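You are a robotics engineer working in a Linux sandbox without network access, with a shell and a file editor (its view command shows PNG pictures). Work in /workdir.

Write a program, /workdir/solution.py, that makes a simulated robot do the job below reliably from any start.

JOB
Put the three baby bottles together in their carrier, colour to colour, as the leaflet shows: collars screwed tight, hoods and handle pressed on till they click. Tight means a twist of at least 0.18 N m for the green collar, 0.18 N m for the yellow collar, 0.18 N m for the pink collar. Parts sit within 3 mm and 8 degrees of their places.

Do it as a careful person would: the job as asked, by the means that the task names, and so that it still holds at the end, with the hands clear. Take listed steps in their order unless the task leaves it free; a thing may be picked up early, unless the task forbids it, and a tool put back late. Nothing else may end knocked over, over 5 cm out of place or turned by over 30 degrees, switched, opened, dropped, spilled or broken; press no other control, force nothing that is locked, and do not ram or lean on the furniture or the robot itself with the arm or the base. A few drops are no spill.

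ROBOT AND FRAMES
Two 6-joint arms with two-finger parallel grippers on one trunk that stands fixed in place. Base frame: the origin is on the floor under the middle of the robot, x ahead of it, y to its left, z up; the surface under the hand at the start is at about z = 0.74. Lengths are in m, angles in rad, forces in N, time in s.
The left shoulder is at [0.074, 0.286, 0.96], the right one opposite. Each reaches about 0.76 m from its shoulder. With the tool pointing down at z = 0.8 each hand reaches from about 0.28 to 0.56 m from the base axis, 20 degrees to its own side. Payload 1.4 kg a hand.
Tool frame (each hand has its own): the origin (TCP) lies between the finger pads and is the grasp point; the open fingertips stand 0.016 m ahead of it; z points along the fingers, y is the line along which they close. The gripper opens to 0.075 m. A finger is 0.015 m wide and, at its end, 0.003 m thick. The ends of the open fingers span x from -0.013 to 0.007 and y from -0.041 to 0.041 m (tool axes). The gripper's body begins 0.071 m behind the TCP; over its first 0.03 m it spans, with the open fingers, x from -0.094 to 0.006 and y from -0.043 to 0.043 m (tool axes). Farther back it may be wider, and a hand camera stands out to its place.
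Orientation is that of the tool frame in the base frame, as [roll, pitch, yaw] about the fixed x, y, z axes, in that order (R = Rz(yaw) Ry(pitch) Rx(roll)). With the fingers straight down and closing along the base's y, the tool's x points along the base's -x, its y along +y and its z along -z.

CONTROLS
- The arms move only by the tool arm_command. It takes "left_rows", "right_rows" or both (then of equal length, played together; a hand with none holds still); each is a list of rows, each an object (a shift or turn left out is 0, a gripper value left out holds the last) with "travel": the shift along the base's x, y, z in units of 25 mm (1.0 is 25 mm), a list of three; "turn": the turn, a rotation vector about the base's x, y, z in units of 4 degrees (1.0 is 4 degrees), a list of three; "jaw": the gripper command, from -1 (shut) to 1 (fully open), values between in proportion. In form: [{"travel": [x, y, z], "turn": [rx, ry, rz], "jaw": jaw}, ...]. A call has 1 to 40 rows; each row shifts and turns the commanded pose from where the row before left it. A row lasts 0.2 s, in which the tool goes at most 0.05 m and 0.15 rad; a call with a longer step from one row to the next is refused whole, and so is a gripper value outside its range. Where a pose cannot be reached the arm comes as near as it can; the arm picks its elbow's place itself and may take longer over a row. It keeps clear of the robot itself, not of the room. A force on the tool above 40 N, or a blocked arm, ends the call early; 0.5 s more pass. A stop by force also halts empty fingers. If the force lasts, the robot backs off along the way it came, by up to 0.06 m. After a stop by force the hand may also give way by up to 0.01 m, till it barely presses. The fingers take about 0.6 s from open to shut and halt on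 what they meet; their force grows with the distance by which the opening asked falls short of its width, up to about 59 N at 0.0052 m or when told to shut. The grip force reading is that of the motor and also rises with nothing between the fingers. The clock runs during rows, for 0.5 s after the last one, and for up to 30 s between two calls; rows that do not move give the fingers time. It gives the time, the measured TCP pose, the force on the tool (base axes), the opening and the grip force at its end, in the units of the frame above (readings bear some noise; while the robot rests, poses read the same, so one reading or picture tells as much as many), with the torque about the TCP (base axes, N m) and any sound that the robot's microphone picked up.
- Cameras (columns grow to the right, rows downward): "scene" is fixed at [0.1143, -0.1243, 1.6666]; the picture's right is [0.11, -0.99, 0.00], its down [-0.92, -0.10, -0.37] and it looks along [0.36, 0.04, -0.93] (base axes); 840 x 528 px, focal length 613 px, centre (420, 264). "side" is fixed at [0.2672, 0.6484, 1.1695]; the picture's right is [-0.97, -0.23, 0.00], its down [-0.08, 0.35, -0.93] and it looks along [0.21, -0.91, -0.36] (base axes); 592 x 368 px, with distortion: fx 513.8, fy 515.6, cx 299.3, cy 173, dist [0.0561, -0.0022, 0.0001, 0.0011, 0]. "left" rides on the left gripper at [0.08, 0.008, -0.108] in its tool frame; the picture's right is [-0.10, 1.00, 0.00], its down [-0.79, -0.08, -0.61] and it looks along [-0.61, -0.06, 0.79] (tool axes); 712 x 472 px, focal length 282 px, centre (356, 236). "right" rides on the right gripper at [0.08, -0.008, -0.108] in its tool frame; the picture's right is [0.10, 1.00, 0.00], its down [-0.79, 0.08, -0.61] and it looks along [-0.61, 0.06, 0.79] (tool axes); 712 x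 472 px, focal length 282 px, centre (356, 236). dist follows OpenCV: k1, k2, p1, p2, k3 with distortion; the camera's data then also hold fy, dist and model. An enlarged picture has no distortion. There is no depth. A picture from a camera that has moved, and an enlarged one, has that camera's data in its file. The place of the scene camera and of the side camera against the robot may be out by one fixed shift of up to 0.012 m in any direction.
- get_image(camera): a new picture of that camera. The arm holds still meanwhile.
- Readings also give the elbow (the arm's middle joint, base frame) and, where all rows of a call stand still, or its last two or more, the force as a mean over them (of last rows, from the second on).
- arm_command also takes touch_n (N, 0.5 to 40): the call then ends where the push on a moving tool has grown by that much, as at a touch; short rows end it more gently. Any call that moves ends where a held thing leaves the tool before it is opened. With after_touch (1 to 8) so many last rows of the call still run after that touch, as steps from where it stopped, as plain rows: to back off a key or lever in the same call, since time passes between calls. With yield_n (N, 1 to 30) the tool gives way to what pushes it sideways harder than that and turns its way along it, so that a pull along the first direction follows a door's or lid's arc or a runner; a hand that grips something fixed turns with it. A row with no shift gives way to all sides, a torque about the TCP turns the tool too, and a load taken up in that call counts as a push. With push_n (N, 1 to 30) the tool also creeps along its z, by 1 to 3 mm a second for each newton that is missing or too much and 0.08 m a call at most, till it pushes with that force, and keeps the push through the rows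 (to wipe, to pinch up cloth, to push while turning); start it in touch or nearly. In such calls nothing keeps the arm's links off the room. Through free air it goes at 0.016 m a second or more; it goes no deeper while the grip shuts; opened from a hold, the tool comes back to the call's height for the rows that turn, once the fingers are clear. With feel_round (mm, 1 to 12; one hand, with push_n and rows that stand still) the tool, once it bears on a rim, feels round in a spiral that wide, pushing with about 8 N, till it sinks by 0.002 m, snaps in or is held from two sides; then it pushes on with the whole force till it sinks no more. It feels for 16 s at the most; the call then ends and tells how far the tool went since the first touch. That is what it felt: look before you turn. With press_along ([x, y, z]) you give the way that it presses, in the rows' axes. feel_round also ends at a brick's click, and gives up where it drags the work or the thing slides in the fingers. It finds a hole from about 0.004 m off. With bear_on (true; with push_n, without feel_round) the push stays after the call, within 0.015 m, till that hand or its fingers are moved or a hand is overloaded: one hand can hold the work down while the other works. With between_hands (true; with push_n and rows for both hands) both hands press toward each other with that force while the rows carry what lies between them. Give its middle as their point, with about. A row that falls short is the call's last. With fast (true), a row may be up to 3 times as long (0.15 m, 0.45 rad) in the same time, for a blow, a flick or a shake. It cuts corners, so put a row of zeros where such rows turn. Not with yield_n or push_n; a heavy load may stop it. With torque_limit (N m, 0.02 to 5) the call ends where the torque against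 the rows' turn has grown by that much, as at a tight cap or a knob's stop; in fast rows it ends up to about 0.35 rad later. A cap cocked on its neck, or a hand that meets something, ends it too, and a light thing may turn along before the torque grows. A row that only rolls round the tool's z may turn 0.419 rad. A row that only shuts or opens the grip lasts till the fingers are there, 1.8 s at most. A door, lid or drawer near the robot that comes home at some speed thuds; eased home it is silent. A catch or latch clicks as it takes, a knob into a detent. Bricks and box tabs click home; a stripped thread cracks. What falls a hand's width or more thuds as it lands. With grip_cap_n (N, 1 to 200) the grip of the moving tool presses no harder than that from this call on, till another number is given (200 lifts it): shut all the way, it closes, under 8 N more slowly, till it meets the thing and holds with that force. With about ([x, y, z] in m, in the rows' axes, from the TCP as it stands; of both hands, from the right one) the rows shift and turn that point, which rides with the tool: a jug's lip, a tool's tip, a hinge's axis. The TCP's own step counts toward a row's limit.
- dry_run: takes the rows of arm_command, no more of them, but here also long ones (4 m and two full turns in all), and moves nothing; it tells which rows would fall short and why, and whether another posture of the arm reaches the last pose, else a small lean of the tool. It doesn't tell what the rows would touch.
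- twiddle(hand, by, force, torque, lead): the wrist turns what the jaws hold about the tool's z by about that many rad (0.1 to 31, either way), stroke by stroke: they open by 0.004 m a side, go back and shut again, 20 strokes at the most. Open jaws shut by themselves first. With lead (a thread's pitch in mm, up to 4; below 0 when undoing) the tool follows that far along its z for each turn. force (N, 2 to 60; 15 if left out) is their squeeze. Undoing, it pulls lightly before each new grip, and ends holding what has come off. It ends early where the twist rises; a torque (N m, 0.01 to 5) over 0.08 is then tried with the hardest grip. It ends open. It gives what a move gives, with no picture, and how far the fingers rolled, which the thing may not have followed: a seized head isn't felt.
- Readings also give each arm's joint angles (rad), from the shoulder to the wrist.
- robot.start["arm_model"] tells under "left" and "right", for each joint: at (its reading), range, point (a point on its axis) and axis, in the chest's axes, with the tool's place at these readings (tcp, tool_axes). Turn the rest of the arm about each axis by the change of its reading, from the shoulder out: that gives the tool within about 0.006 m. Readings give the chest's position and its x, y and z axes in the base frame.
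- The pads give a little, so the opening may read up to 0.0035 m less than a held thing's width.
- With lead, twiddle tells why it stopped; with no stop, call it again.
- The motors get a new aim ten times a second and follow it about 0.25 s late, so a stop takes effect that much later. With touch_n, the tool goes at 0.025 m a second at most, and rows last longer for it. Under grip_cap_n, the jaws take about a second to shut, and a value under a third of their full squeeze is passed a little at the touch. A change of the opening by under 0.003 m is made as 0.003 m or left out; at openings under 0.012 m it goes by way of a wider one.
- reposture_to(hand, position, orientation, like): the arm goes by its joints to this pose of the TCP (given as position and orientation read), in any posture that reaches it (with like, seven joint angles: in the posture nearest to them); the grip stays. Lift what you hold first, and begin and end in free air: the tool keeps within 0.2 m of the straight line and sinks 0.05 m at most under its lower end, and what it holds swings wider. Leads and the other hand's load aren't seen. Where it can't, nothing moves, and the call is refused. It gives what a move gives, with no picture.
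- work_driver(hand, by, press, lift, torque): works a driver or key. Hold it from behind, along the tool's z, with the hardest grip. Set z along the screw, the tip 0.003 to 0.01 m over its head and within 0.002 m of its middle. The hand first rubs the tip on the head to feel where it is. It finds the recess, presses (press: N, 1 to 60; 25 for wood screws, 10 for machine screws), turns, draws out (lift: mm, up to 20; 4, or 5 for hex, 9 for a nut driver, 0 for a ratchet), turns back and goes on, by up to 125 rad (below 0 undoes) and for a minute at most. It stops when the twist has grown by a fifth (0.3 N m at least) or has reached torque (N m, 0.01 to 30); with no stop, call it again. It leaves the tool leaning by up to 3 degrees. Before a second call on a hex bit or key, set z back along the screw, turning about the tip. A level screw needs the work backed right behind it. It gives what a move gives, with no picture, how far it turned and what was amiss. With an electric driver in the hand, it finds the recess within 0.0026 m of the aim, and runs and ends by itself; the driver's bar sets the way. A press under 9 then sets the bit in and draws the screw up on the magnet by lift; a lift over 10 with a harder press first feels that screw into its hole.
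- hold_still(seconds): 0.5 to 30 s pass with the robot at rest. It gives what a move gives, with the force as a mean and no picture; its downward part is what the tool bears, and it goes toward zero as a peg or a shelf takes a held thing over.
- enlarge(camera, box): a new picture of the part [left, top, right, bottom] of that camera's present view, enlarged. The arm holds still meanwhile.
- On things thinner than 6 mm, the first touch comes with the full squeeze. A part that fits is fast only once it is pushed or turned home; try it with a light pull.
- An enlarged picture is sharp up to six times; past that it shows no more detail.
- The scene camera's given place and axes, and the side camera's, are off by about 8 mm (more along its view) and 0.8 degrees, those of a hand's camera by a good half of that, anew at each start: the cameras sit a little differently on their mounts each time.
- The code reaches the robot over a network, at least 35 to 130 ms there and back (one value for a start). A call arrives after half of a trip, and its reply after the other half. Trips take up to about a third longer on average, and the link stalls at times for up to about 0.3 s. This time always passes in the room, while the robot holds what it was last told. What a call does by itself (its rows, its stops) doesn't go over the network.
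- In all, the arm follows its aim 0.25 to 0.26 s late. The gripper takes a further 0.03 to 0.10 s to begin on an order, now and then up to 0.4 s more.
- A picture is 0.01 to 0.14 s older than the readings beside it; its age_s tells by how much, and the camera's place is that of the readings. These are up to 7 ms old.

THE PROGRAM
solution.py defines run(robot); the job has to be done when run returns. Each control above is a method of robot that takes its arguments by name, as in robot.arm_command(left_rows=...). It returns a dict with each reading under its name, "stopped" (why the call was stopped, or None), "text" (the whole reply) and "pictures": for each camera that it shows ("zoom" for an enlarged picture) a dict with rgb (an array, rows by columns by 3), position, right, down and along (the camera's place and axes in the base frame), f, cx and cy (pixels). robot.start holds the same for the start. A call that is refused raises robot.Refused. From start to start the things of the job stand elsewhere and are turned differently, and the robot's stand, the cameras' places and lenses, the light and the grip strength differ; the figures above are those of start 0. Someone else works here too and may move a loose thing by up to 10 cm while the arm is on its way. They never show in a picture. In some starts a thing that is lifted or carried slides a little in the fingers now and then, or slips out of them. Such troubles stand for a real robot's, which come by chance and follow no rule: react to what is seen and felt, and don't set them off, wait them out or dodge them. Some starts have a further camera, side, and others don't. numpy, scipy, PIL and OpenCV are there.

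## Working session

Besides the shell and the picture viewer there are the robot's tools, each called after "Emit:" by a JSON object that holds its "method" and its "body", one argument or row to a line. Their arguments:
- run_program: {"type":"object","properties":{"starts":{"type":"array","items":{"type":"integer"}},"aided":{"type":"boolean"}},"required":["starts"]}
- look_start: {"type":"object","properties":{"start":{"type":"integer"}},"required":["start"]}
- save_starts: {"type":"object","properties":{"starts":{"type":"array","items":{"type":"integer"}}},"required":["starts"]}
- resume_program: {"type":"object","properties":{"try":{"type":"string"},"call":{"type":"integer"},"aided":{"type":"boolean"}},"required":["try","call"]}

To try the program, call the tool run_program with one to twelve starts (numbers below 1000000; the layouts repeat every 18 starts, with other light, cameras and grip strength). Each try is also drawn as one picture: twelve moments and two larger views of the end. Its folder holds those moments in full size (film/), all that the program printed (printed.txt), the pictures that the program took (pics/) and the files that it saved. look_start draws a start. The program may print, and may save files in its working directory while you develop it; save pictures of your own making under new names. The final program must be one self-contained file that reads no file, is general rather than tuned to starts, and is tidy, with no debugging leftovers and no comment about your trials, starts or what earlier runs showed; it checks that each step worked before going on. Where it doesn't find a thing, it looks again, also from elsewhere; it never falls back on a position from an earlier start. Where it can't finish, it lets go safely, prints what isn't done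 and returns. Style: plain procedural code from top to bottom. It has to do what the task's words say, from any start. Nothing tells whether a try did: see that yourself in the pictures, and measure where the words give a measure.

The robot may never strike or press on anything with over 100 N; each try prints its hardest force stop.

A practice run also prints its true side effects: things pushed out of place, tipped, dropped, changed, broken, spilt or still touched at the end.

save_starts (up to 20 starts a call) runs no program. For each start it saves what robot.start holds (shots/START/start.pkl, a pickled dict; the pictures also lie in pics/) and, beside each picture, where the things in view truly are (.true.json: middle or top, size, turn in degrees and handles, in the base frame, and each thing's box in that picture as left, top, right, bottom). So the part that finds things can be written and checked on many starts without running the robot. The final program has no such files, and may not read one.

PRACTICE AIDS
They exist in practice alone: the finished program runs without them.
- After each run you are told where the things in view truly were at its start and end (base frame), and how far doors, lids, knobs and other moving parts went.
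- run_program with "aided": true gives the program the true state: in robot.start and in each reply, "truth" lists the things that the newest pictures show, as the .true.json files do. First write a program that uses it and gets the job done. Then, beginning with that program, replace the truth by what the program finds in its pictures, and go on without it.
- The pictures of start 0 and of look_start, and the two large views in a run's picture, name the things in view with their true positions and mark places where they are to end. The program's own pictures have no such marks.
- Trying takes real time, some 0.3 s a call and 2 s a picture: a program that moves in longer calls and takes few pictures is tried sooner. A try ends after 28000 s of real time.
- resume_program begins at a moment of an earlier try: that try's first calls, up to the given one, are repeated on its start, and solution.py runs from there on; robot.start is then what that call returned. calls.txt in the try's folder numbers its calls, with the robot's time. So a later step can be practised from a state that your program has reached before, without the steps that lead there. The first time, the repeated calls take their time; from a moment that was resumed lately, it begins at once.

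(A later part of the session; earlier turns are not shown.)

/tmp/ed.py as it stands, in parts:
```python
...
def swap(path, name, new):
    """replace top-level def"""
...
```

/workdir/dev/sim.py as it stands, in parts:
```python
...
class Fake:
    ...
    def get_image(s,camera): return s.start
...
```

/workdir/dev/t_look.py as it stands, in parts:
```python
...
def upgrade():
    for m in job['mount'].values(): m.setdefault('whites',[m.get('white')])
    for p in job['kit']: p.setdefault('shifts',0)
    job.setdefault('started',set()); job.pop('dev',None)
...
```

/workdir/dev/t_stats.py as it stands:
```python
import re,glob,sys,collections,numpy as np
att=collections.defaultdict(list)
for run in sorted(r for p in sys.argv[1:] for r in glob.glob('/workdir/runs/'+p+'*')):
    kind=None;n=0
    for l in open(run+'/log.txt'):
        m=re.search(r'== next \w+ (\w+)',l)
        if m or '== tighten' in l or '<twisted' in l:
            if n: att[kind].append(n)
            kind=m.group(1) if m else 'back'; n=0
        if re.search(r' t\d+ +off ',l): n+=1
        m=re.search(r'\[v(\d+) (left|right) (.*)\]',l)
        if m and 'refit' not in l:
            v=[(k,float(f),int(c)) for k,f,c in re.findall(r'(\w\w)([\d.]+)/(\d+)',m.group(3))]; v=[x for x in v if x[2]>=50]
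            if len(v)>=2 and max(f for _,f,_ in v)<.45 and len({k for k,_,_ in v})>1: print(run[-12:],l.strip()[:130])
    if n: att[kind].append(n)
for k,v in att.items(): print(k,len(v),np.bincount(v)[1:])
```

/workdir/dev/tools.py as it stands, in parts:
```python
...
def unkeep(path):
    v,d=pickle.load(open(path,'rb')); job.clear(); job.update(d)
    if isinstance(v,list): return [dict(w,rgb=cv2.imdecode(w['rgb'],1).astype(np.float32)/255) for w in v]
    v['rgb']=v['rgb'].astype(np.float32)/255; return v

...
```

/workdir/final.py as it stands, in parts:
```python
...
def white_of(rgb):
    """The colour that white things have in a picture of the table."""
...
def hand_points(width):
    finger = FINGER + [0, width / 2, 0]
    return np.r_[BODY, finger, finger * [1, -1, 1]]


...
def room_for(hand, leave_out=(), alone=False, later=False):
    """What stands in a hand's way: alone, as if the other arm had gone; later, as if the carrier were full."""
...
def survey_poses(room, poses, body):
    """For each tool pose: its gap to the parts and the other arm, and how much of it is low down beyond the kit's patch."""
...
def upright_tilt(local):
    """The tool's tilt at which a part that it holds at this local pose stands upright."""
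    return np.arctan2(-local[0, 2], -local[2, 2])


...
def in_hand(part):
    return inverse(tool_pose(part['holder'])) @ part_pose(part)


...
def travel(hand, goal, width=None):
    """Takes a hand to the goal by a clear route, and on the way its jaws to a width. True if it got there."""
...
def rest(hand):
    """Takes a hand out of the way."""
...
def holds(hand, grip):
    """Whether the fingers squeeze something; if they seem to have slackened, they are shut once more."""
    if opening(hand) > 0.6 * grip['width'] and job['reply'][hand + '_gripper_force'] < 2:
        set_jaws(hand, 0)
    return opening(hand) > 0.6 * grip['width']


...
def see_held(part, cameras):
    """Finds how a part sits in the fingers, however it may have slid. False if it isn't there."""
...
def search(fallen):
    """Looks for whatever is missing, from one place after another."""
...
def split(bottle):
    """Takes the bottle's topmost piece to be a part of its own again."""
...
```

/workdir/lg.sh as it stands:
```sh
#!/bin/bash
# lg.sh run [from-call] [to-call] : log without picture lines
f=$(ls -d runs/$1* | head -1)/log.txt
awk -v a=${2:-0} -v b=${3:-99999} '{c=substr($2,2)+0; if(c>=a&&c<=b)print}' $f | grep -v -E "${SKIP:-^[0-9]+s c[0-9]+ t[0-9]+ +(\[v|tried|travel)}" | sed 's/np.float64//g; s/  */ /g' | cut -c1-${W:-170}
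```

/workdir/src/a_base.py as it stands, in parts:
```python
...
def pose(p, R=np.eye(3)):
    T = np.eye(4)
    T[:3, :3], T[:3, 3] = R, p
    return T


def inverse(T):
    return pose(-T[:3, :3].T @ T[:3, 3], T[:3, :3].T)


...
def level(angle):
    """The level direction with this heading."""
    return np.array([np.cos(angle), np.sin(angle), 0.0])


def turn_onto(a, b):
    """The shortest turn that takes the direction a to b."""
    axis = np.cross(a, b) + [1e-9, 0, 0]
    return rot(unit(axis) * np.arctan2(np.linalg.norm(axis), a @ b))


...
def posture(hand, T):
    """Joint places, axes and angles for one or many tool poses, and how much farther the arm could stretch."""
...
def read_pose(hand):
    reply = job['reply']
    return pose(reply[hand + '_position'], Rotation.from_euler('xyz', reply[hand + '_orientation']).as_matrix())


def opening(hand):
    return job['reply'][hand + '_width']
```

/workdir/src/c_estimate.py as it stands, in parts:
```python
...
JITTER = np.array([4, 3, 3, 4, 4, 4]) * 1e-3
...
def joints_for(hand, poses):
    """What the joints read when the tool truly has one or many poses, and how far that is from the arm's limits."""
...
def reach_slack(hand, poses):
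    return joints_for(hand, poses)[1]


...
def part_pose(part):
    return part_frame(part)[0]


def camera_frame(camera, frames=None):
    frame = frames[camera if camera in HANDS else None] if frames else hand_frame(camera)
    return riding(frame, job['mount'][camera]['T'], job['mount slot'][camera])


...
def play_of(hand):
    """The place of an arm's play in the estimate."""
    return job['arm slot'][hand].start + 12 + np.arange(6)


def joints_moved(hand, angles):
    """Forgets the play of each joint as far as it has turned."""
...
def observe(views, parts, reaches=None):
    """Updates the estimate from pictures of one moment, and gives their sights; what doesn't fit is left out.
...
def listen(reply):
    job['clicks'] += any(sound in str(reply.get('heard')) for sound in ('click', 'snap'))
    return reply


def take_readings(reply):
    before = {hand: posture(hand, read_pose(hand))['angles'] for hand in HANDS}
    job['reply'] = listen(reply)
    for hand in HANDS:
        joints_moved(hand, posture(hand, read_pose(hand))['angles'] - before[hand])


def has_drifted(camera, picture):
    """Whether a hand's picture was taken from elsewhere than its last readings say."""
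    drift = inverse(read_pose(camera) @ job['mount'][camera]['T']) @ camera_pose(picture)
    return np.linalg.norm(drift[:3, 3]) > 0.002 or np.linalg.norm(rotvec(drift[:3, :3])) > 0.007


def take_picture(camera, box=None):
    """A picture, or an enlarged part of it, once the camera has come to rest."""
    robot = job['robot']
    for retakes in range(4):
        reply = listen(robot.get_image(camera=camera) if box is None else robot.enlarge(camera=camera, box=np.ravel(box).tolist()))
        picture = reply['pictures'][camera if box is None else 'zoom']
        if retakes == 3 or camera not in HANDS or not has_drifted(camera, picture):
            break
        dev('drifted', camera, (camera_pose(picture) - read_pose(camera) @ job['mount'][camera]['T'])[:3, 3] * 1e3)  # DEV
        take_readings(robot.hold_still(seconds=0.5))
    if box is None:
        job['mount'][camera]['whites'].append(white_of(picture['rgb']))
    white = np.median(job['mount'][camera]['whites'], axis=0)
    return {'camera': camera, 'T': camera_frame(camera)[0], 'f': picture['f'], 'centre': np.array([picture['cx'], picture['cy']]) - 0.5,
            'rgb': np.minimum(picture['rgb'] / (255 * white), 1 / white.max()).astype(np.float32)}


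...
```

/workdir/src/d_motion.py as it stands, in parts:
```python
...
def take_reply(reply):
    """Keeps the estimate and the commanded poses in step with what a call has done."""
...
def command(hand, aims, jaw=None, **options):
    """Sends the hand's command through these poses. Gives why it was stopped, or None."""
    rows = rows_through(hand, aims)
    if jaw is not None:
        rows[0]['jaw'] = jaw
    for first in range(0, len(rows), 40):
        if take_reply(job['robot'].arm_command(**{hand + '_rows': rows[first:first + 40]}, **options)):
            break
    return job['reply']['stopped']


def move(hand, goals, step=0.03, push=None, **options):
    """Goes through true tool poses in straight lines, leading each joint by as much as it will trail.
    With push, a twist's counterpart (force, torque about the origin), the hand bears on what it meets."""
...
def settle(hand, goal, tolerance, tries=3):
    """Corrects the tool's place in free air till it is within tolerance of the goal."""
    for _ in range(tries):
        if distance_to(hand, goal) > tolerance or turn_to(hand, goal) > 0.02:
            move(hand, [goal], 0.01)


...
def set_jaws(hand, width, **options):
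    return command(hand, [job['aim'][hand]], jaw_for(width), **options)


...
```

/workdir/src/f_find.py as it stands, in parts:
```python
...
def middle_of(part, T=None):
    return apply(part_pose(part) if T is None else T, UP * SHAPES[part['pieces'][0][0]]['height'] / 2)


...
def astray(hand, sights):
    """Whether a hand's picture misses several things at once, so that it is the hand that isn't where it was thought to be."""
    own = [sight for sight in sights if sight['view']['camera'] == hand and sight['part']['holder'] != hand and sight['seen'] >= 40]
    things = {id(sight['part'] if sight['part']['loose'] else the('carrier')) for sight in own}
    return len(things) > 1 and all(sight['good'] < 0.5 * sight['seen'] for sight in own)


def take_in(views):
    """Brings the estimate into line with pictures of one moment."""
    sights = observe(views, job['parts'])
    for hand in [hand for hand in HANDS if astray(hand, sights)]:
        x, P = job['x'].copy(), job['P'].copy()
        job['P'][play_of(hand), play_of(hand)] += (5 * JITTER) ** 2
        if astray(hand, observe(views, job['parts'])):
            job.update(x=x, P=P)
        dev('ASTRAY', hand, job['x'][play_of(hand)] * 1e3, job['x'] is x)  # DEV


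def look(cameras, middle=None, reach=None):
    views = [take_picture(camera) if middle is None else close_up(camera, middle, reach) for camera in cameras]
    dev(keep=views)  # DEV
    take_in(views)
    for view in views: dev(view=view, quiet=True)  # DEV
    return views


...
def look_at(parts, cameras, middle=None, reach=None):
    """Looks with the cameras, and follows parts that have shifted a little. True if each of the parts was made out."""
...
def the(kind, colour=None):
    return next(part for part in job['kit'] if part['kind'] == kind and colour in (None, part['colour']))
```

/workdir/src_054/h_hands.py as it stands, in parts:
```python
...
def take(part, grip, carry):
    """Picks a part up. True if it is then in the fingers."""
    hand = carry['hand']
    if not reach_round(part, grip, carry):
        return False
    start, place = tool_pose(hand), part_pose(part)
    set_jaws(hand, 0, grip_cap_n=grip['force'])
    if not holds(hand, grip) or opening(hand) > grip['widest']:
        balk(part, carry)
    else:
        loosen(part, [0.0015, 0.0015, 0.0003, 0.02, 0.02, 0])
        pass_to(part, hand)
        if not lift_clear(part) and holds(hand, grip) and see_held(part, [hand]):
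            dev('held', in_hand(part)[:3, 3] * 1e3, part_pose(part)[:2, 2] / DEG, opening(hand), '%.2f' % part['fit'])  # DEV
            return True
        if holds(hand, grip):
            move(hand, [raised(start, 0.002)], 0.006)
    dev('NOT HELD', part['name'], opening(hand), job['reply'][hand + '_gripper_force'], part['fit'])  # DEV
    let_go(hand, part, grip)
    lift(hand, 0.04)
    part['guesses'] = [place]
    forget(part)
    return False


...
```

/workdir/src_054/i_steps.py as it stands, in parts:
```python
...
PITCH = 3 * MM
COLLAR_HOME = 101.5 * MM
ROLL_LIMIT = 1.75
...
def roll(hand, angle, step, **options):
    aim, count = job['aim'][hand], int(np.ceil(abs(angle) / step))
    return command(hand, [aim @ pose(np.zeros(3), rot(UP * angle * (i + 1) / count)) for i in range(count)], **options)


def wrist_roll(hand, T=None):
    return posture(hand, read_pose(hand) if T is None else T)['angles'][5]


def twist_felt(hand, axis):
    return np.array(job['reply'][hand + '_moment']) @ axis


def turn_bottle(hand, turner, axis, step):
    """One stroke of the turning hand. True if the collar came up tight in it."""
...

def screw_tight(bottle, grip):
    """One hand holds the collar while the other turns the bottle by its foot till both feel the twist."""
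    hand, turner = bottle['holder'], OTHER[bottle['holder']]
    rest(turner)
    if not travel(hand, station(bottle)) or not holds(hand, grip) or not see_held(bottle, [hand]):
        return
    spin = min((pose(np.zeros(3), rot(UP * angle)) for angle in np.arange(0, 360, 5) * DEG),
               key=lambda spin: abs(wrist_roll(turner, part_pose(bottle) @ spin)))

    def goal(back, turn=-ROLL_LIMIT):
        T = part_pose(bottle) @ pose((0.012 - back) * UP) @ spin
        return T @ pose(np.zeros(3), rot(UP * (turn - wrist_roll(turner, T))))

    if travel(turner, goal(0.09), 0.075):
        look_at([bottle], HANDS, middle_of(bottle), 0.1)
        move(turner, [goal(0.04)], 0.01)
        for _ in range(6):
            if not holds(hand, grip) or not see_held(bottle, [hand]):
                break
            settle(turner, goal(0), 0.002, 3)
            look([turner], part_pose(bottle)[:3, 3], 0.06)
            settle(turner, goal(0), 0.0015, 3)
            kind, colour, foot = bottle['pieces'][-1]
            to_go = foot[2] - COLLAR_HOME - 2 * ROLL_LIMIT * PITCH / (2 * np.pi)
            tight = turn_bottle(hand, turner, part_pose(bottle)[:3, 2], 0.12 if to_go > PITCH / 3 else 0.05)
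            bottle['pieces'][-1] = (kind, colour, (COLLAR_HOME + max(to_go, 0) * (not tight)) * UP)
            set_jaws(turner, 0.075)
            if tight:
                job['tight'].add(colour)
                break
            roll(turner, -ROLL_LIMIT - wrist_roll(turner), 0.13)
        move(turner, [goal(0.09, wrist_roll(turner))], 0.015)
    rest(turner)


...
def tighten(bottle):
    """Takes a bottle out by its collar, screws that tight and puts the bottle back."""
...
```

```bash
cd /workdir/dev; cat > t_st2.py <<'E'
from t_look import *
from tools import unkeep
import i_steps as S
for run in sorted(glob.glob('/workdir/runs/05[46]_*')):
  L=open(run+'/log.txt').read()
  for n in re.findall(r'== tighten.*?\[v(\d+)[^\n]*\n[^\n]* held ',L,re.S)[:3]:
    f=run+'/k_%03d.pkl'%int(n)
    if not os.path.exists(f): continue
    vs=unkeep(f); upgrade()
    b=[p for p in job['parts'] if p['holder']][0]; hand=b['holder']; t=OTHER[hand]; local=inverse(in_hand(b)); room=room_for(t,alone=True); body=hand_points(.075); O=[]
    for x, y, z, bearing, slope in itertools.product((0.32, 0.38), (0.0, -0.06), (1.1, 1.16, 1.22), (60, 75), (0, 12, 24)):
        axis = np.cos(slope * DEG) * level(bearing * DEG * SIDE[hand]) + np.sin(slope * DEG) * UP
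        feet = np.array([pose([x, y * SIDE[hand], z], turn_onto(UP, axis) @ rot(UP * roll)) for roll in np.arange(0, 360, 15) * DEG])
        own = reach_slack(hand, feet @ local); P=np.concatenate([feet @ pose(UP * depth) for depth in (0.012, -0.08)])
        angles, other = joints_for(t, P); u=abs(angles[:, 5]) < S.ROLL_LIMIT + 0.1
        O.append((own.max(),other[u].min(),survey_poses(room,P[u],body)[0].min(),z,(x,y,z,bearing,slope)))
    o=max(O,key=lambda o:min(o[:2])-.1*o[3]); w=max(O,key=lambda o:min(o[0],o[1],o[2]+.02)-.1*o[3])
    print(run[-3:],hand[0],'tilt %.0f'%(upright_tilt(in_hand(b))/DEG),'old',o[4],np.round(np.array(o[:3])*1e3),'' if o is w else f'NEW {w[4]} {np.round(np.array(w[:3])*1e3)}')
E
python3 t_st2.py
```

```text
100 l tilt 39 old (0.38, -0.06, 1.1, 60, 0) [59. 36. 40.] 
100 r tilt 42 old (0.32, 0.0, 1.1, 75, 0) [78. 34. 40.] 
100 l tilt 39 old (0.38, -0.06, 1.1, 60, 0) [64. 36. 40.] 
101 l tilt 36 old (0.38, -0.06, 1.1, 60, 0) [53. 29. 40.] 
101 l tilt 30 old (0.38, -0.06, 1.1, 60, 0) [45. 29. 40.] 
101 r tilt 36 old (0.38, -0.06, 1.1, 60, 0) [54. 32. 40.] 
105 r tilt 33 old (0.38, 0.0, 1.1, 60, 0) [36. 34. 40.] 
105 r tilt 30 old (0.32, 0.0, 1.1, 75, 0) [62. 34. 40.] 
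105 r tilt 27 old (0.32, 0.0, 1.1, 75, 0) [51. 34. 40.] 
106 r tilt 27 old (0.38, 0.0, 1.1, 75, 0) [41. 37. 50.] 
106 l tilt 33 old (0.38, 0.0, 1.1, 75, 0) [58. 38. 50.] 
106 r tilt 36 old (0.38, 0.0, 1.1, 60, 0) [40. 37. 40.] 
t92 r tilt 39 old (0.38, 0.0, 1.1, 60, 0) [42. 35. 40.] 
t92 l tilt 39 old (0.38, 0.0, 1.1, 75, 0) [73. 37. 50.] 
t92 l tilt 39 old (0.38, 0.0, 1.1, 75, 0) [76. 37. 50.] 
t93 l tilt 42 old (0.38, -0.06, 1.1, 60, 0) [70. 35. 40.] 
t93 r tilt 45 old (0.38, 0.0, 1.1, 60, 0) [70. 34. 40.] 
t93 l tilt 42 old (0.38, -0.06, 1.1, 60, 0) [73. 34. 40.] 
t95 l tilt 27 old (0.32, 0.0, 1.16, 75, 12) [56. 36. 41.] 
t95 l tilt 33 old (0.38, -0.06, 1.16, 60, 12) [44. 39. 42.] 
t95 r tilt 39 old (0.38, 0.0, 1.1, 60, 0) [38. 34. 40.] 
t96 r tilt 36 old (0.38, 0.0, 1.1, 75, 0) [64. 49. 50.] 
t96 r tilt 39 old (0.38, 0.0, 1.1, 75, 0) [73. 48. 50.] 
t96 l tilt 51 old (0.38, 0.0, 1.16, 60, 12) [77. 38. 42.] 
t98 r tilt 36 old (0.32, 0.0, 1.1, 75, 0) [59. 27. 40.] 
t98 l tilt 33 old (0.32, 0.0, 1.1, 75, 0) [57. 36. 40.] 
t98 l tilt 36 old (0.32, 0.0, 1.1, 75, 0) [69. 36. 40.] 
t99 r tilt 39 old (0.38, -0.06, 1.1, 60, 0) [49. 33. 40.] 
t99 l tilt 39 old (0.38, 0.0, 1.1, 75, 0) [79. 40. 50.] 
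t99 r tilt 42 old (0.38, -0.06, 1.1, 60, 0) [59. 33. 40.] 
108 r tilt 36 old (0.38, 0.0, 1.1, 75, 0) [69. 39. 50.] 
108 r tilt 27 old (0.38, 0.0, 1.1, 75, 0) [44. 39. 50.] 
108 l tilt 42 old (0.38, 0.0, 1.1, 60, 0) [53. 41. 40.] 
109 r tilt 33 old (0.38, 0.0, 1.16, 60, 12) [39. 36. 42.] 
109 r tilt 30 old (0.32, -0.06, 1.22, 60, 12) [ 46.  41. -18.] NEW (0.38, -0.06, 1.1, 60, 0) [51. 28. 40.]
112 r tilt 36 old (0.38, 0.0, 1.1, 75, 0) [68. 46. 50.] 
112 l tilt 33 old (0.38, 0.0, 1.1, 75, 0) [68. 45. 50.] 
112 l tilt 27 old (0.38, 0.0, 1.1, 75, 0) [47. 45. 50.] 
113 l tilt 27 old (0.32, -0.06, 1.1, 60, 0) [ 36.  31. -20.] NEW (0.32, 0.0, 1.16, 75, 12) [48. 37. 41.]
113 l tilt 24 old (0.32, 0.0, 1.16, 75, 12) [43. 37. 41.] 
113 l tilt 33 old (0.38, -0.06, 1.16, 60, 12) [41. 40. 42.] 
115 r tilt 33 old (0.38, 0.0, 1.1, 75, 0) [63. 41. 50.] 
115 l tilt 30 old (0.38, 0.0, 1.1, 75, 0) [51. 35. 50.] 
115 l tilt 36 old (0.38, 0.0, 1.1, 60, 0) [36. 35. 40.] 
118 l tilt 39 old (0.38, -0.06, 1.1, 60, 0) [64. 35. 40.] 
118 r tilt 42 old (0.38, 0.0, 1.1, 75, 0) [78. 35. 50.] 
118 l tilt 39 old (0.38, -0.06, 1.1, 60, 0) [67. 35. 40.] 
120 l tilt 33 old (0.32, -0.06, 1.22, 60, 12) [ 45.  41. -18.] NEW (0.38, -0.06, 1.1, 60, 0) [53. 29. 40.]
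120 l tilt 33 old (0.32, -0.06, 1.22, 60, 12) [ 44.  41. -18.] NEW (0.38, -0.06, 1.1, 60, 0) [53. 29. 40.]
120 l tilt 33 old (0.32, -0.06, 1.22, 60, 12) [ 45.  41. -18.] NEW (0.38, -0.06, 1.1, 60, 0) [53. 29. 40.]
121 l tilt 39 old (0.32, -0.06, 1.22, 75, 12) [103.  49.  41.] 
121 l tilt 42 old (0.32, -0.06, 1.22, 75, 12) [104.  49.  41.] 
121 r tilt 48 old (0.38, 0.0, 1.1, 75, 0) [94. 38. 50.] 
122 l tilt 27 old (0.38, 0.0, 1.1, 75, 0) [39. 38. 50.] 
122 l tilt 33 old (0.38, 0.0, 1.1, 75, 0) [50. 38. 50.] 
122 r tilt 36 old (0.38, 0.0, 1.1, 60, 0) [35. 29. 40.] 
125 r tilt 36 old (0.32, 0.0, 1.1, 75, 0) [68. 33. 40.] 
125 l tilt 39 old (0.32, 0.0, 1.1, 75, 0) [73. 33. 40.] 
125 r tilt 39 old (0.32, 0.0, 1.1, 75, 0) [79. 33. 40.] 
```

```bash
cd /workdir; cat > /tmp/e1.py <<'E'
import sys; sys.path.insert(0,'/tmp'); from ed import *
swap('i_steps.py','station','''def stations(bottle):
    """The best tool poses that hold the bottle out level, well over the table, where the other hand can turn it by its foot."""
    hand, turner, local = bottle['holder'], OTHER[bottle['holder']], inverse(in_hand(bottle))
    room, options = room_for(turner, alone=True), []
    for x, y, z, bearing, slope in itertools.product((0.32, 0.38), (0.0, -0.06), (1.1, 1.16, 1.22), (60, 75), (0, 12, 24)):
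        axis = np.cos(slope * DEG) * level(bearing * DEG * SIDE[hand]) + np.sin(slope * DEG) * UP
        feet = np.array([pose([x, y * SIDE[hand], z], turn_onto(UP, axis) @ rot(UP * roll)) for roll in np.arange(0, 360, 15) * DEG])
        turning = np.concatenate([feet @ pose(UP * depth) for depth in (0.012, -0.08)])
        turning = turning[abs(joints_for(turner, turning)[0][:, 5]) < ROLL_LIMIT + 0.1]
        own, gap = reach_slack(hand, feet @ local), survey_poses(room, turning, hand_points(0.075))[0]
        options.append((min(own.max(), reach_slack(turner, turning).min(), gap.min() + 0.01) - 0.1 * z, feet[own.argmax()] @ local))
    return [T for _, T in sorted(options, key=lambda option: -option[0])[:4]]
''')
sub('i_steps.py','''    rest(turner)
    if not travel(hand, station(bottle)) or not holds(hand, grip) or not see_held(bottle, [hand]):
        return
    spin = min((pose(np.zeros(3), rot(UP * angle)) for angle in np.arange(0, 360, 5) * DEG),
               key=lambda spin: abs(wrist_roll(turner, part_pose(bottle) @ spin)))

    def goal(back, turn=-ROLL_LIMIT):
        T = part_pose(bottle) @ pose((0.012 - back) * UP) @ spin
        return T @ pose(np.zeros(3), rot(UP * (turn - wrist_roll(turner, T))))

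    if travel(turner, goal(0.09), 0.075):
        look_at([bottle], HANDS, middle_of(bottle), 0.1)
        move(turner, [goal(0.04)], 0.01)
        for _ in range(6):
            if not holds(hand, grip) or not see_held(bottle, [hand]):
                break
            settle(turner, goal(0), 0.002, 3)
            look([turner], part_pose(bottle)[:3, 3], 0.06)
            settle(turner, goal(0), 0.0015, 3)
            kind, colour, foot = bottle['pieces'][-1]
            to_go = foot[2] - COLLAR_HOME - 2 * ROLL_LIMIT * PITCH / (2 * np.pi)
            tight = turn_bottle(hand, turner, part_pose(bottle)[:3, 2], 0.12 if to_go > PITCH / 3 else 0.05)
            bottle['pieces'][-1] = (kind, colour, (COLLAR_HOME + max(to_go, 0) * (not tight)) * UP)
            set_jaws(turner, 0.075)
            if tight:
                job['tight'].add(colour)
                break
            roll(turner, -ROLL_LIMIT - wrist_roll(turner), 0.13)
        move(turner, [goal(0.09, wrist_roll(turner))], 0.015)
    rest(turner)
''','''    look_at([bottle], HANDS, middle_of(bottle), 0.1)
    move(turner, [behind(bottle, 0.04)], 0.01)
    for _ in range(6):
        if not holds(hand, grip) or not see_held(bottle, [hand]):
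            break
        settle(turner, behind(bottle, 0), 0.002, 3)
        look([turner], part_pose(bottle)[:3, 3], 0.06)
        settle(turner, behind(bottle, 0), 0.0015, 3)
        kind, colour, foot = bottle['pieces'][-1]
        to_go = foot[2] - COLLAR_HOME - 2 * ROLL_LIMIT * PITCH / (2 * np.pi)
        tight = turn_bottle(hand, turner, part_pose(bottle)[:3, 2], 0.12 if to_go > PITCH / 3 else 0.05)
        bottle['pieces'][-1] = (kind, colour, (COLLAR_HOME + max(to_go, 0) * (not tight)) * UP)
        set_jaws(turner, 0.075)
        if tight:
            job['tight'].add(colour)
            break
        roll(turner, -ROLL_LIMIT - wrist_roll(turner), 0.13)
    move(turner, [behind(bottle, 0.09, wrist_roll(turner))], 0.015)
''')
sub('i_steps.py','''def twist_felt(''','''def behind(bottle, back, turn=-ROLL_LIMIT):
    """The free hand's pose in line with a held bottle, this far back from a grip on its foot, with the wrist rolled to a turn."""
    turner = OTHER[bottle['holder']]
    poses = [part_pose(bottle) @ pose((0.012 - back) * UP, rot(UP * angle)) for angle in np.arange(0, 360, 5) * DEG]
    T = poses[abs(posture(turner, np.array(poses))['angles'][:, 5]).argmin()]
    return T @ pose(np.zeros(3), rot(UP * (turn - wrist_roll(turner, T))))


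def meet(bottle, grip):
    """Holds a bottle out and brings the other hand up behind its foot. True if both are there."""
    hand, turner = bottle['holder'], OTHER[bottle['holder']]
    for station in stations(bottle):
        rest(turner)
        arrived = travel(hand, station)
        if not holds(hand, grip) or not see_held(bottle, [hand]):
            return False
        if arrived and travel(turner, behind(bottle, 0.09), 0.075):
            return True
    return False


def twist_felt(''')
sub('i_steps.py','''        screw_tight(bottle, grip)
''','''        if meet(bottle, grip):
            screw_tight(bottle, grip)
        rest(OTHER[carry['hand']])
''')
sub('d_motion.py','''            break
    return job['reply']['stopped']
''','''            return job['reply']['stopped']
    if posture(hand, np.array(aims[-5:]))['stretch'].min() < 0.025:   # a stretched arm is slow to come to rest
        take_readings(job['robot'].hold_still(seconds=0.7))
    return None
''')
swap('f_find.py','astray','''def verdicts(hand, sights):
    """For each thing that a hand's picture should show well, whether it does; the carrier and its load count as one."""
    found = {}
    for sight in sights:
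        if sight['view']['camera'] == hand and sight['part']['holder'] != hand and sight['seen'] >= 40:
            thing = id(sight['part'] if sight['part']['loose'] else the('carrier'))
            found[thing] = found.get(thing, False) or sight['good'] > 0.5 * sight['seen']
    return list(found.values())
''')
swap('f_find.py','take_in','''def take_in(views):
    """Brings the estimate into line with pictures of one moment. Where one misses several things at once, the hand may be astray."""
    sights = observe(views, job['parts'])
    for hand in HANDS:
        if len(verdicts(hand, sights)) > 1 and not any(verdicts(hand, sights)):
            x, P = job['x'].copy(), job['P'].copy()
            job['P'][play_of(hand), play_of(hand)] += (5 * JITTER) ** 2
            if sum(verdicts(hand, observe(views, job['parts']))) < 2:
                job.update(x=x, P=P)
                observe(views, job['parts'])
            dev('ASTRAY', hand, job['x'][play_of(hand)] * 1e3)  # DEV
''')
E
python3 /tmp/e1.py; grep -n "def screw_tight" -A8 src/i_steps.py; grep -n "command(" src/*.py
```

```text
327:def screw_tight(bottle, grip):
328-    """One hand holds the collar while the other turns the bottle by its foot till both feel the twist."""
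329-    hand, turner = bottle['holder'], OTHER[bottle['holder']]
330-    look_at([bottle], HANDS, middle_of(bottle), 0.1)
331-    move(turner, [behind(bottle, 0.04)], 0.01)
332-    for _ in range(6):
333-        if not holds(hand, grip) or not see_held(bottle, [hand]):
334-            break
335-        settle(turner, behind(bottle, 0), 0.002, 3)
src/d_motion.py:40:def command(hand, aims, jaw=None, **options):
src/d_motion.py:46:        if take_reply(job['robot'].arm_command(**{hand + '_rows': rows[first:first + 40]}, **options)):
src/d_motion.py:68:    stopped = command(hand, aims, **options)
src/d_motion.py:84:    if command(hand, within_limits(hand, arm['angles'] + bearing + np.clip(trail(hand) + bearing, -STICTION, STICTION))):
src/d_motion.py:85:        command(hand, [aim])
src/d_motion.py:109:    return command(hand, [job['aim'][hand]], jaw_for(width), **options)
src/d_motion.py:156:            command(hand, [within_limits(hand, posture(hand, job['aim'][hand])['angles'] + turn)])
src/i_steps.py:275:    return command(hand, [aim @ pose(np.zeros(3), rot(UP * angle * (i + 1) / count)) for i in range(count)], **options)
src/x_drop.py:16:            command(hand,[job['aim'][hand]],jaw_for(min(opening(hand)+0.012,0.075))); command(hand,[job['aim'][hand]],-1)
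```

```bash
cd /workdir; SKIP='tried|home|creep|pre ' W=200 ./lg.sh 056_start109 560 590; echo; SKIP='tried|home|pre ' W=200 ./lg.sh 056_start112 905 925; echo;  SKIP='tried|home|creep|pre ' W=200 ./lg.sh 056_start121 258 272; echo; SKIP='tried|home|creep|pre ' W=200 ./lg.sh 056_start121 410 440
```

```text
1224s c561 t820 [v165 left ho0.98/44 bo0.95/149 bo0.66/151 ca0.99/584]
1224s c561 t820 [v166 right bo0.92/287 bo1.00/26 bo1.00/62 ca0.95/488]
1224s c561 t820 lowered 1.1 [0.4, 0.6, 2.2]
1229s c564 t822 [v167 left ho0.98/43 bo0.93/147 bo0.73/144 ca0.98/588]
1229s c564 t822 [v168 right bo0.93/303 bo1.00/27 bo1.00/62 ca0.95/487]
1229s c564 t822 sits pink bottle 0.4 -0.1 0.1 0.93 TRUE [0.539, -0.157] z0.747 y86.0 t0
1232s c565 t825 == next yellow collar [ 0.358 -0.027] right 1.7 <collar c565>
1232s c565 t825 travel left [0.246 0.467 1.02 ] (2, (0.607085855612671)) 14
1235s c566 t828 travel right [ 0.357 -0.031 0.801] (23, (0.4489556448094249)) 11
1239s c568 t832 [v169 right co0.03/158]
1240s c569 t832 [v170 right co0.00/314]
1241s c569 t832 refit yellow collar 0.0000 [v171 right co0.00/314]
1241s c569 t832 travel left [0.382 0.148 0.954] (1, (0.3906512663871536)) 19
1247s c571 t838 [v172 left co0.00/311]
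1248s c571 t838 refit yellow collar 0.0000 [v173 left co0.00/311]
1248s c571 t838 FORGET yellow collar [ 0.358 -0.027 0.74 ]
1248s c571 t838 travel left [0.246 0.467 1.02 ] (1, (0.41393965586000037)) 19
1252s c572 t843 travel right [ 0.246 -0.467 1.02 ] (2, (0.6317585513362832)) 18
1267s c577 t848 searched scene [] [v174 scene ]
1267s c577 t848 travel left [0.339 0.162 0.901] (2, (0.45746798931175786)) 18
1275s c579 t859 [v175 left bo0.29/35]
1279s c580 t859 closely yellow collar True [0.332 0.034 0.739] [0.006 0.009 1. ] [v176 left bo0.83/106 bo0.29/35 ca0.72/64 co0.87/311] TRUE [0.332, 0.041] z0.74 y-166.0 t0
1279s c580 t859 == next green collar [ 0.446 -0.269] right 1.7 <collar c580>
1279s c580 t859 travel left [0.246 0.467 1.02 ] (3, (0.4457961431016021)) 20
1285s c582 t868 travel right [ 0.442 -0.265 0.8 ] (4, (0.4895627494067418)) 10
1288s c584 t871 [v177 right ]
1290s c586 t873 [v178 right co0.97/320 ho0.79/114 ho1.00/13 ha0.93/98]
1292s c588 t874 [v179 right co0.96/322 ho0.73/92 ha0.93/107]
1292s c588 t874 at green collar right tilt 36 turn -50 miss [0.082 0.481 0.3 ] [0.322 0.836 0.456] 0.96

2603s c905 t1401 REPLY None None ["left hand out of reach, approached as far as the arm can: row 2 (row 2: the arm would meet the robot's body; short by 0.005 m and 0.0 rad)"]
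2604s c906 t1401 [v294 left ho0.87/259]
2605s c907 t1402 REPLY None None ["left hand out of reach, approached as far as the arm can: row 1 (row 1: the arm would meet the robot's body; short by 0.01 m and 0.0 rad)"]
2606s c908 t1403 REPLY None None ["left hand out of reach, approached as far as the arm can: row 5 (row 5: the arm would meet the robot's body; short by 0.004 m and 0.0 rad)"]
2606s c908 t1403 creep left [-1.12, 0.56, 2.11, -0.12, -0.27, 0.32] miss [3.3, -150.8, -59.2, 203.6, -5.1, 11.5] trail [-3.0, 13.0, 8.0, -8.0, 7.0, -6.0]
2608s c909 t1405 REPLY None None ["left hand out of reach, approached as far as the arm can: row 6 (row 6: the arm would meet the robot's body; short by 0.003 m and 0.0 rad)"]
2608s c909 t1405 creep left [-1.12, 0.56, 2.11, -0.12, -0.27, 0.32] miss [4.0, -150.5, -59.3, 204.3, -7.4, 12.3] trail [-3.0, 13.0, 8.0, -8.0, 7.0, -6.0]
2609s c910 t1406 REPLY None None ["left hand out of reach, approached as far as the arm can: row 1 (row 1: the arm would meet the robot's body; short by 0.003 m and 0.0 rad)"]
2609s c910 t1406 creep left [-1.12, 0.56, 2.11, -0.12, -0.27, 0.32] miss [3.6, -150.5, -59.0, 203.9, -7.4, 12.1] trail [-3.0, 13.0, 8.0, -8.0, 7.0, -6.0]
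2609s c911 t1406 REPLY None None ["left hand out of reach, approached as far as the arm can: row 1 (row 1: the arm would meet the robot's body; short by 0.003 m and 0.0 rad)"]
2609s c911 t1406 creep left [-1.12, 0.56, 2.11, -0.12, -0.27, 0.32] miss [3.6, -150.2, -58.8, 203.5, -7.4, 12.1] trail [-3.0, 13.0, 8.0, -8.0, 7.0, -6.0]
2610s c912 t1406 [v295 left ho0.87/259]
2610s c912 t1406 at pink hood left tilt 33 turn -30 miss [ -1. 2.5 -57.3] [ -1.2 2.4 -57.2] 0.87
2611s c913 t1407 REPLY None None ["left hand out of reach, approached as far as the arm can: row 1 (row 1: the arm would meet the robot's body; short by 0.01 m and 0.0 rad)"]
2612s c914 t1408 REPLY None None ["left hand out of reach, approached as far as the arm can: row 1 (row 1: the arm would meet the robot's body; short by 0.003 m and 0.0 rad)"]
2612s c914 t1408 creep left [-1.12, 0.56, 2.11, -0.12, -0.27, 0.32] miss [3.4, -151.3, -57.5, 203.7, -6.8, 11.9] trail [-3.0, 13.0, 8.0, -8.0, 7.0, -6.0]
2613s c915 t1410 REPLY None None ["left hand out of reach, approached as far as the arm can: row 5 (row 5: the arm would meet the robot's body; short by 0.003 m and 0.0 rad)"]
2613s c915 t1410 creep left [-1.12, 0.56, 2.11, -0.12, -0.27, 0.32] miss [3.1, -151.1, -57.9, 204.8, -6.3, 11.8] trail [-3.0, 13.0, 8.0, -8.0, 7.0, -6.0]
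2615s c916 t1411 REPLY None None ["left hand out of reach, approached as far as the arm can: row 4 (row 4: the arm would meet the robot's body; short by 0.003 m and 0.0 rad)"]
2615s c916 t1411 creep left [-1.12, 0.56, 2.11, -0.12, -0.27, 0.32] miss [2.9, -151.3, -57.1, 204.2, -6.3, 11.7] trail [-3.0, 13.0, 8.0, -8.0, 7.0, -6.0]
2615s c917 t1412 REPLY None None ["left hand out of reach, approached as far as the arm can: row 2 (row 2: the arm would meet the robot's body; short by 0.004 m and 0.0 rad)"]
2615s c917 t1412 creep left [-1.12, 0.56, 2.11, -0.12, -0.27, 0.32] miss [2.9, -151.1, -57.0, 203.9, -6.3, 11.7] trail [-3.0, 13.0, 8.0, -8.0, 7.0, -6.0]
2616s c918 t1412 [v296 left ho0.88/259]
2616s c918 t1412 at pink hood left tilt 33 turn -30 miss [ -0.6 1.9 -57. ] [ -0.7 2. -56.9] 0.88
2616s c918 t1412 BALK pink hood left 0.88 None
2618s c919 t1414 == next pink hood [ 0.241 -0.081] right 2.7 <hood c919>
2618s c919 t1414 travel left [0.246 0.467 1.02 ] (2, (0.7815296182753358)) 20
2623s c921 t1420 travel right [ 0.244 -0.087 0.824] (11, (1.0044843676263204)) 29
2629s c923 t1427 [v297 right ]
2630s c924 t1429 REPLY None None ["right hand out of reach, approached as far as the arm can: row 7 (row 7: the arm would meet the robot's body; short by 0.006 m and 0.0 rad)"]
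2631s c925 t1429 [v298 right ho0.76/257]

394s c258 t363 travel right [ 0.501 -0.161 0.798] (2, (0.17704620468423715)) 10
397s c260 t366 [v75 right ve0.00/6]
398s c261 t366 [v76 right ho0.55/110 ve0.14/14]
398s c261 t366 travel left [0.469 0.058 0.901] (1, (0.5486764479854412)) 17
402s c263 t370 [v77 left ho0.93/161 ho0.61/122 ve0.97/192 ha0.77/44]
404s c265 t372 [v78 right ho0.85/194 ho0.73/88 bo0.55/20 ha0.91/127 ca0.91/110]
404s c265 t372 BALK blue vent right 0.0000 None
405s c266 t373 == next blue vent [ 0.508 -0.161] left 2.9 <vent c266>
405s c266 t373 travel right [ 0.246 -0.467 1.02 ] (9, (0.6644501511808538)) 15
408s c268 t379 travel left [ 0.507 -0.154 0.798] (11, (0.5134018831200365)) 8
411s c270 t382 [v79 left ]
413s c272 t383 [v80 left ho0.81/81 ve0.94/213 ha0.94/136]

626s c410 t580 travel right [0.345 0.212 0.817] (3, (0.35237956253303615)) 9
629s c412 t583 [v127 right ]
631s c414 t585 [v128 right te0.97/195]
633s c416 t586 [v129 right te0.97/197]
633s c416 t586 at amber teat right tilt 48 turn 40 miss [0.5 0.9 1.7] [0.6 1.1 1.8] 0.97
638s c419 t590 [v130 right te0.95/170]
638s c419 t590 held [ 9.7 0.1 22.2] [0.9 0.3] 0.0208 0.95
638s c419 t590 travel right [0.6 0.042 0.905] (12, (0.6056611227534322)) 14
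643s c420 t594 travel left [0.513 0.2 0.928] (1, (0.44615469050695883)) 14
650s c423 t597 [v131 left te0.98/97 bo0.80/261 bo0.91/223 bo0.92/197 ha0.95/22 ca0.91/22]
650s c423 t597 [v132 right ]
650s c423 t597 <over c423>
653s c425 t597 [v133 left te1.00/116 bo0.83/242 bo0.90/354 bo0.76/156 ca1.00/11 ve0.97/138]
653s c425 t597 [v134 right te0.97/105 bo0.83/360 bo0.66/79 bo0.87/146 ca0.97/39 ve0.97/148]
653s c425 t597 top off blue vent [-0.029 0.077 0. ] 0.97
673s c432 t612 [v135 left te1.00/135 bo0.89/144 bo0.89/291 bo0.79/189]
673s c432 t612 [v136 right te0.95/171 bo0.87/347 bo0.83/66 bo0.76/208]
673s c432 t612 off [-1.6 -1. 5.3] 0.4 True 0.97 0.78
673s c432 t612 NO ROOM amber teat 47.14
676s c433 t614 travel left [0.246 0.467 1.02 ] (1, (0.48725143463099196)) 14
681s c434 t617 set down 7.72 [ 0.4 -0.04 0.74]
681s c434 t617 travel right [ 0.395 -0.048 0.792] (13, (0.43962486873193624)) 11
687s c436 t621 [v137 right te0.96/167 ho0.80/74 co1.00/22 bo0.97/72 co0.96/180 bo0.95/169 ca0.93/313]
693s c439 t628 FORGET amber teat [ 0.399 -0.038 0.741]
693s c439 t628 travel right [ 0.246 -0.467 1.02 ] (9, (0.6577259576881275)) 18
```

```bash
cd /workdir; grep -h drifted runs/056_start109/log.txt | head -30; grep -h -B1 drifted runs/056_start115/log.txt | cut -c1-150 | head -30; python3 dev/t_stats.py 056
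```

```text
195s c99 t131 drifted right [-0.8 -0.9 -1.8]
423s c249 t370 drifted right [1.  2.2 0.3]
424s c251 t371 drifted right [1.  2.1 0.2]
425s c253 t372 drifted right [0.8 2.  0.3]
428s c257 t375 drifted right [ 0.7  1.8 -0.3]
429s c259 t376 drifted right [0.9 1.9 0.3]
430s c261 t377 drifted right [0.9 1.9 0.3]
437s c268 t388 drifted right [ 0.9  2.  -0. ]
438s c270 t390 drifted right [ 0.9  2.  -0. ]
439s c272 t391 drifted right [ 0.9  2.  -0. ]
444s c277 t396 drifted right [ 1.2  2.  -0.1]
446s c279 t397 drifted right [1.3 2.  0. ]
447s c281 t398 drifted right [1.5 2.3 0. ]
1544s c674 t1020 drifted right [-0.9  1.4  1.3]
1973s c765 t1167 drifted right [0.7 1.8 0.3]
1975s c767 t1168 drifted right [0.8 1.8 0.3]
1981s c772 t1173 drifted right [1.1 2.  0.1]
1983s c774 t1174 drifted right [ 0.9  1.9 -0. ]
1985s c776 t1175 drifted right [ 0.9  1.9 -0. ]
2315s c859 t1309 drifted right [ 0.3  0.9 -1.9]
2319s c861 t1310 drifted right [ 0.3  0.9 -1.9]
2323s c863 t1311 drifted right [ 0.3  0.9 -1.9]
2448s c877 t1341 drifted left [-0.2  1.8 -0.9]
479s c298 t421 travel right [0.245 0.139 0.818] (13, np.float64(0.6563757016206277)) 20
483s c300 t426 drifted right [ 1.8  0.7 -0.7]
--
1389s c629 t927 travel right [ 0.36  -0.075  1.098] (10, np.float64(0.5899976273858831)) 30
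1404s c632 t934 drifted right [ 0.809 -0.154  0.255]
1407s c634 t936 drifted right [ 0.809 -0.154  0.255]
--
1415s c638 t939  [v209 left ha0.94/136 ho1.00/17 ho1.00/44 bo0.96/67 bo0.88/59 bo0.88/466 ca0.82/193]
1419s c640 t941 drifted right [0.657 0.092 0.398]
1421s c642 t942 drifted right [ 0.957 -0.208  0.398]
1423s c644 t944 drifted right [ 0.957 -0.108  0.298]
--
1478s c654 t964  [v211 left ha0.91/90 ho1.00/17 ho1.00/40 bo0.93/59 bo0.82/56 bo0.90/454 ca0.81/188]
1483s c656 t966 drifted right [ 0.861 -0.061  0.131]
1488s c658 t967 drifted right [ 0.861 -0.161  0.231]
1491s c660 t968 drifted right [ 0.861 -0.061  0.231]
--
1575s c670 t1001  [v213 left ha0.98/100 ho1.00/18 ho1.00/40 bo0.89/65 bo0.83/54 bo0.87/458 ca0.82/185]
1582s c674 t1004 drifted right [ 1.012 -0.213  0.523]
--
2043s c814 t1222 travel right [ 0.344 -0.07   1.096] (5, np.float64(0.5943436969596889)) 28
2061s c817 t1229 drifted right [ 0.888 -0.359  0.104]
2064s c819 t1230 drifted right [ 0.678 -0.253  0.182]
2066s c821 t1231 drifted right [ 0.778 -0.253  0.082]
--
2139s c832 t1255  [v261 left ]
2145s c835 t1257 drifted right [ 0.963 -0.385  0.118]
--
2260s c846 t1290  [v263 left ]
2269s c850 t1294 drifted right [ 0.999 -0.368  0.365]
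bottle 30 [12 15  1  1  1]
vent 30 [ 9 12  7  2]
teat 31 [14  9  5  3]
collar 28 [ 6  7 10  4  0  1]
back 84 [33 42  3  3  1  1  1]
hood 27 [ 4 12  7  1  3]
handle 9 [0 6 2 1]
```

```bash
cd /workdir; for d in runs/056_*; do grep -B1 drifted $d/log.txt | python3 -c "
import sys,re,numpy as np
prev=''
for l in sys.stdin:
    if 'drifted' in l:
        v=np.array(re.search(r'\[(.*)\]',l).group(1).split(),float)
        if np.linalg.norm(v)>2.8: print('$d'[-3:],prev.strip()[:110],'|',l.strip())
    prev=l
"; done
```

```text
118 209s c109 t147  [v33 right te0.00/39 bo0.28/206] | 210s c110 t147 drifted right [-2.5 -0.7 -9.3]
118 2918s c1026 t1586 travel right [ 0.701 -0.123  0.824] (1, np.float64(0.23783147828835738)) 3 | 2920s c1028 t1588 drifted right [-2.5 -0.6 -2.8]
121 1924s c773 t1204  [v250 left ] | 1925s c774 t1204 drifted right [-2.4  1.5 -0.7]
```

```bash
cd /workdir; cat > /tmp/e1.py <<'E'
import sys; sys.path.insert(0,'/tmp'); from ed import *
swap('c_estimate.py','take_readings','')
swap('c_estimate.py','has_drifted','')
swap('c_estimate.py','take_picture','''def take_picture(camera, box=None):
    """A picture, or an enlarged part of it."""
    if box is None:
        picture = listen(job['robot'].get_image(camera=camera))['pictures'][camera]
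        job['mount'][camera]['whites'].append(white_of(picture['rgb']))
    else:
        picture = listen(job['robot'].enlarge(camera=camera, box=np.ravel(box).tolist()))['pictures']['zoom']
    white = np.median(job['mount'][camera]['whites'], axis=0)
    return {'camera': camera, 'T': camera_frame(camera)[0], 'f': picture['f'], 'centre': np.array([picture['cx'], picture['cy']]) - 0.5,
            'rgb': np.minimum(picture['rgb'] / (255 * white), 1 / white.max()).astype(np.float32)}
''')
sub('d_motion.py','''    take_readings(reply)
''','''    before = {hand: posture(hand, read_pose(hand))['angles'] for hand in HANDS}
    job['reply'] = listen(reply)
    for hand in HANDS:
        joints_moved(hand, posture(hand, read_pose(hand))['angles'] - before[hand])
''')
sub('d_motion.py',"take_readings(job['robot'].hold_still(seconds=0.7))","take_reply(job['robot'].hold_still(seconds=0.7))")
sub('h_hands.py','''    set_jaws(hand, 0, grip_cap_n=grip['force'])
    if not holds''','''    set_jaws(hand, 0, grip_cap_n=grip['force'])
    if opening(hand) > grip['widest']:   # the jaws may be late
        set_jaws(hand, 0)
    if not holds''')
E
python3 /tmp/e1.py; grep -n take_readings src/*.py; diff src/c_estimate.py src_054/c_estimate.py; sed -n 17,52p src/d_motion.py; grep -n "real" runs/056_start1*/printed.txt | head -3; python3 - <<'E'
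import re
L=open('/workdir/runs/056_start112/log.txt').read().splitlines()
# time by category
import collections
c=collections.Counter(); pt=0
for l in L:
    m=re.match(r'(\d+)s c\d+ t\d+\s+(\S+)',l)
    if m: t=int(m[1]); k=re.sub(r'\d','',m[2]); c[k]+=t-pt; pt=t
print(c.most_common(12))
E
```

```text
src/x_way.py:18:            take_readings(robot.hold_still(seconds=.5)); ps.append(robot.get_image(camera='right')['pictures']['right'])
174,178d173
< def play_of(hand):
<     """The place of an arm's play in the estimate."""
<     return job['arm slot'][hand].start + 12 + np.arange(6)
< 
< 
181c176,177
<     kept, index = np.exp(-np.sqrt(abs(angles) / 0.3)), play_of(hand)
---
>     kept = np.exp(-np.sqrt(abs(angles) / 0.3))
>     index = job['arm slot'][hand].start + 12 + np.arange(6)
382,383c378
<     """Updates the estimate from pictures of one moment, and gives their sights; what doesn't fit is left out.
<     With reaches, it looks only near by, in pixels."""
---
>     """Updates the estimate from pictures of one moment; what doesn't fit is left out. With reaches, only near by, in pixels."""
402d396
<     return sights

def take_reply(reply):
    """Keeps the estimate and the commanded poses in step with what a call has done."""
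    before = {hand: posture(hand, read_pose(hand))['angles'] for hand in HANDS}
    job['reply'] = listen(reply)
    for hand in HANDS:
        joints_moved(hand, posture(hand, read_pose(hand))['angles'] - before[hand])
    if reply['stopped'] or 'heard' in reply or 'short' in reply['text']: dev('REPLY', reply['stopped'], reply.get('heard'), [l[:150] for l in reply['text'].splitlines() if 'short' in l])  # DEV
    if reply['stopped']:
        job['aim'] = {hand: read_pose(hand) for hand in HANDS}
        job['bearing'] = {hand: np.zeros(6) for hand in HANDS}
    return reply['stopped']


def rows_through(hand, aims):
    """Rows that take the command through these poses, in the whole steps that the arm counts in."""
    rows = []
    for aim in aims:
        for goal in line(job['aim'][hand], aim, 0.0495, 0.148):
            T = job['aim'][hand]
            shift, turn = np.round(goal[:3, 3] - T[:3, 3], 4), np.round(rotvec(goal[:3, :3] @ T[:3, :3].T), 3)
            job['aim'][hand] = pose(T[:3, 3] + shift, rot(turn) @ T[:3, :3])
            rows.append({'travel': (shift / 0.025).tolist(), 'turn': (turn / (4 * DEG)).tolist()})
    return rows


def command(hand, aims, jaw=None, **options):
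    """Sends the hand's command through these poses. Gives why it was stopped, or None."""
    rows = rows_through(hand, aims)
    if jaw is not None:
        rows[0]['jaw'] = jaw
    for first in range(0, len(rows), 40):
        if take_reply(job['robot'].arm_command(**{hand + '_rows': rows[first:first + 40]}, **options)):
            return job['reply']['stopped']
    if posture(hand, np.array(aims[-5:]))['stretch'].min() < 0.025:   # a stretched arm is slow to come to rest
        take_reply(job['robot'].hold_still(seconds=0.7))
runs/056_start108/printed.txt:7:real 3103s calls 1120 cpu 198 rss 241
runs/056_start109/printed.txt:3:real 3034s calls 1117 cpu 197 rss 241
runs/056_start112/printed.txt:3:real 2933s calls 1067 cpu 199 rss 248
[('[v', 1336), ('creep', 404), ('rolled', 327), ('travel', 273), ('home', 198), ('REPLY', 130), ('twist', 73), ('grip', 52), ('==', 48), ('tight', 33), ('drifted', 18), ('pre', 13)]
```

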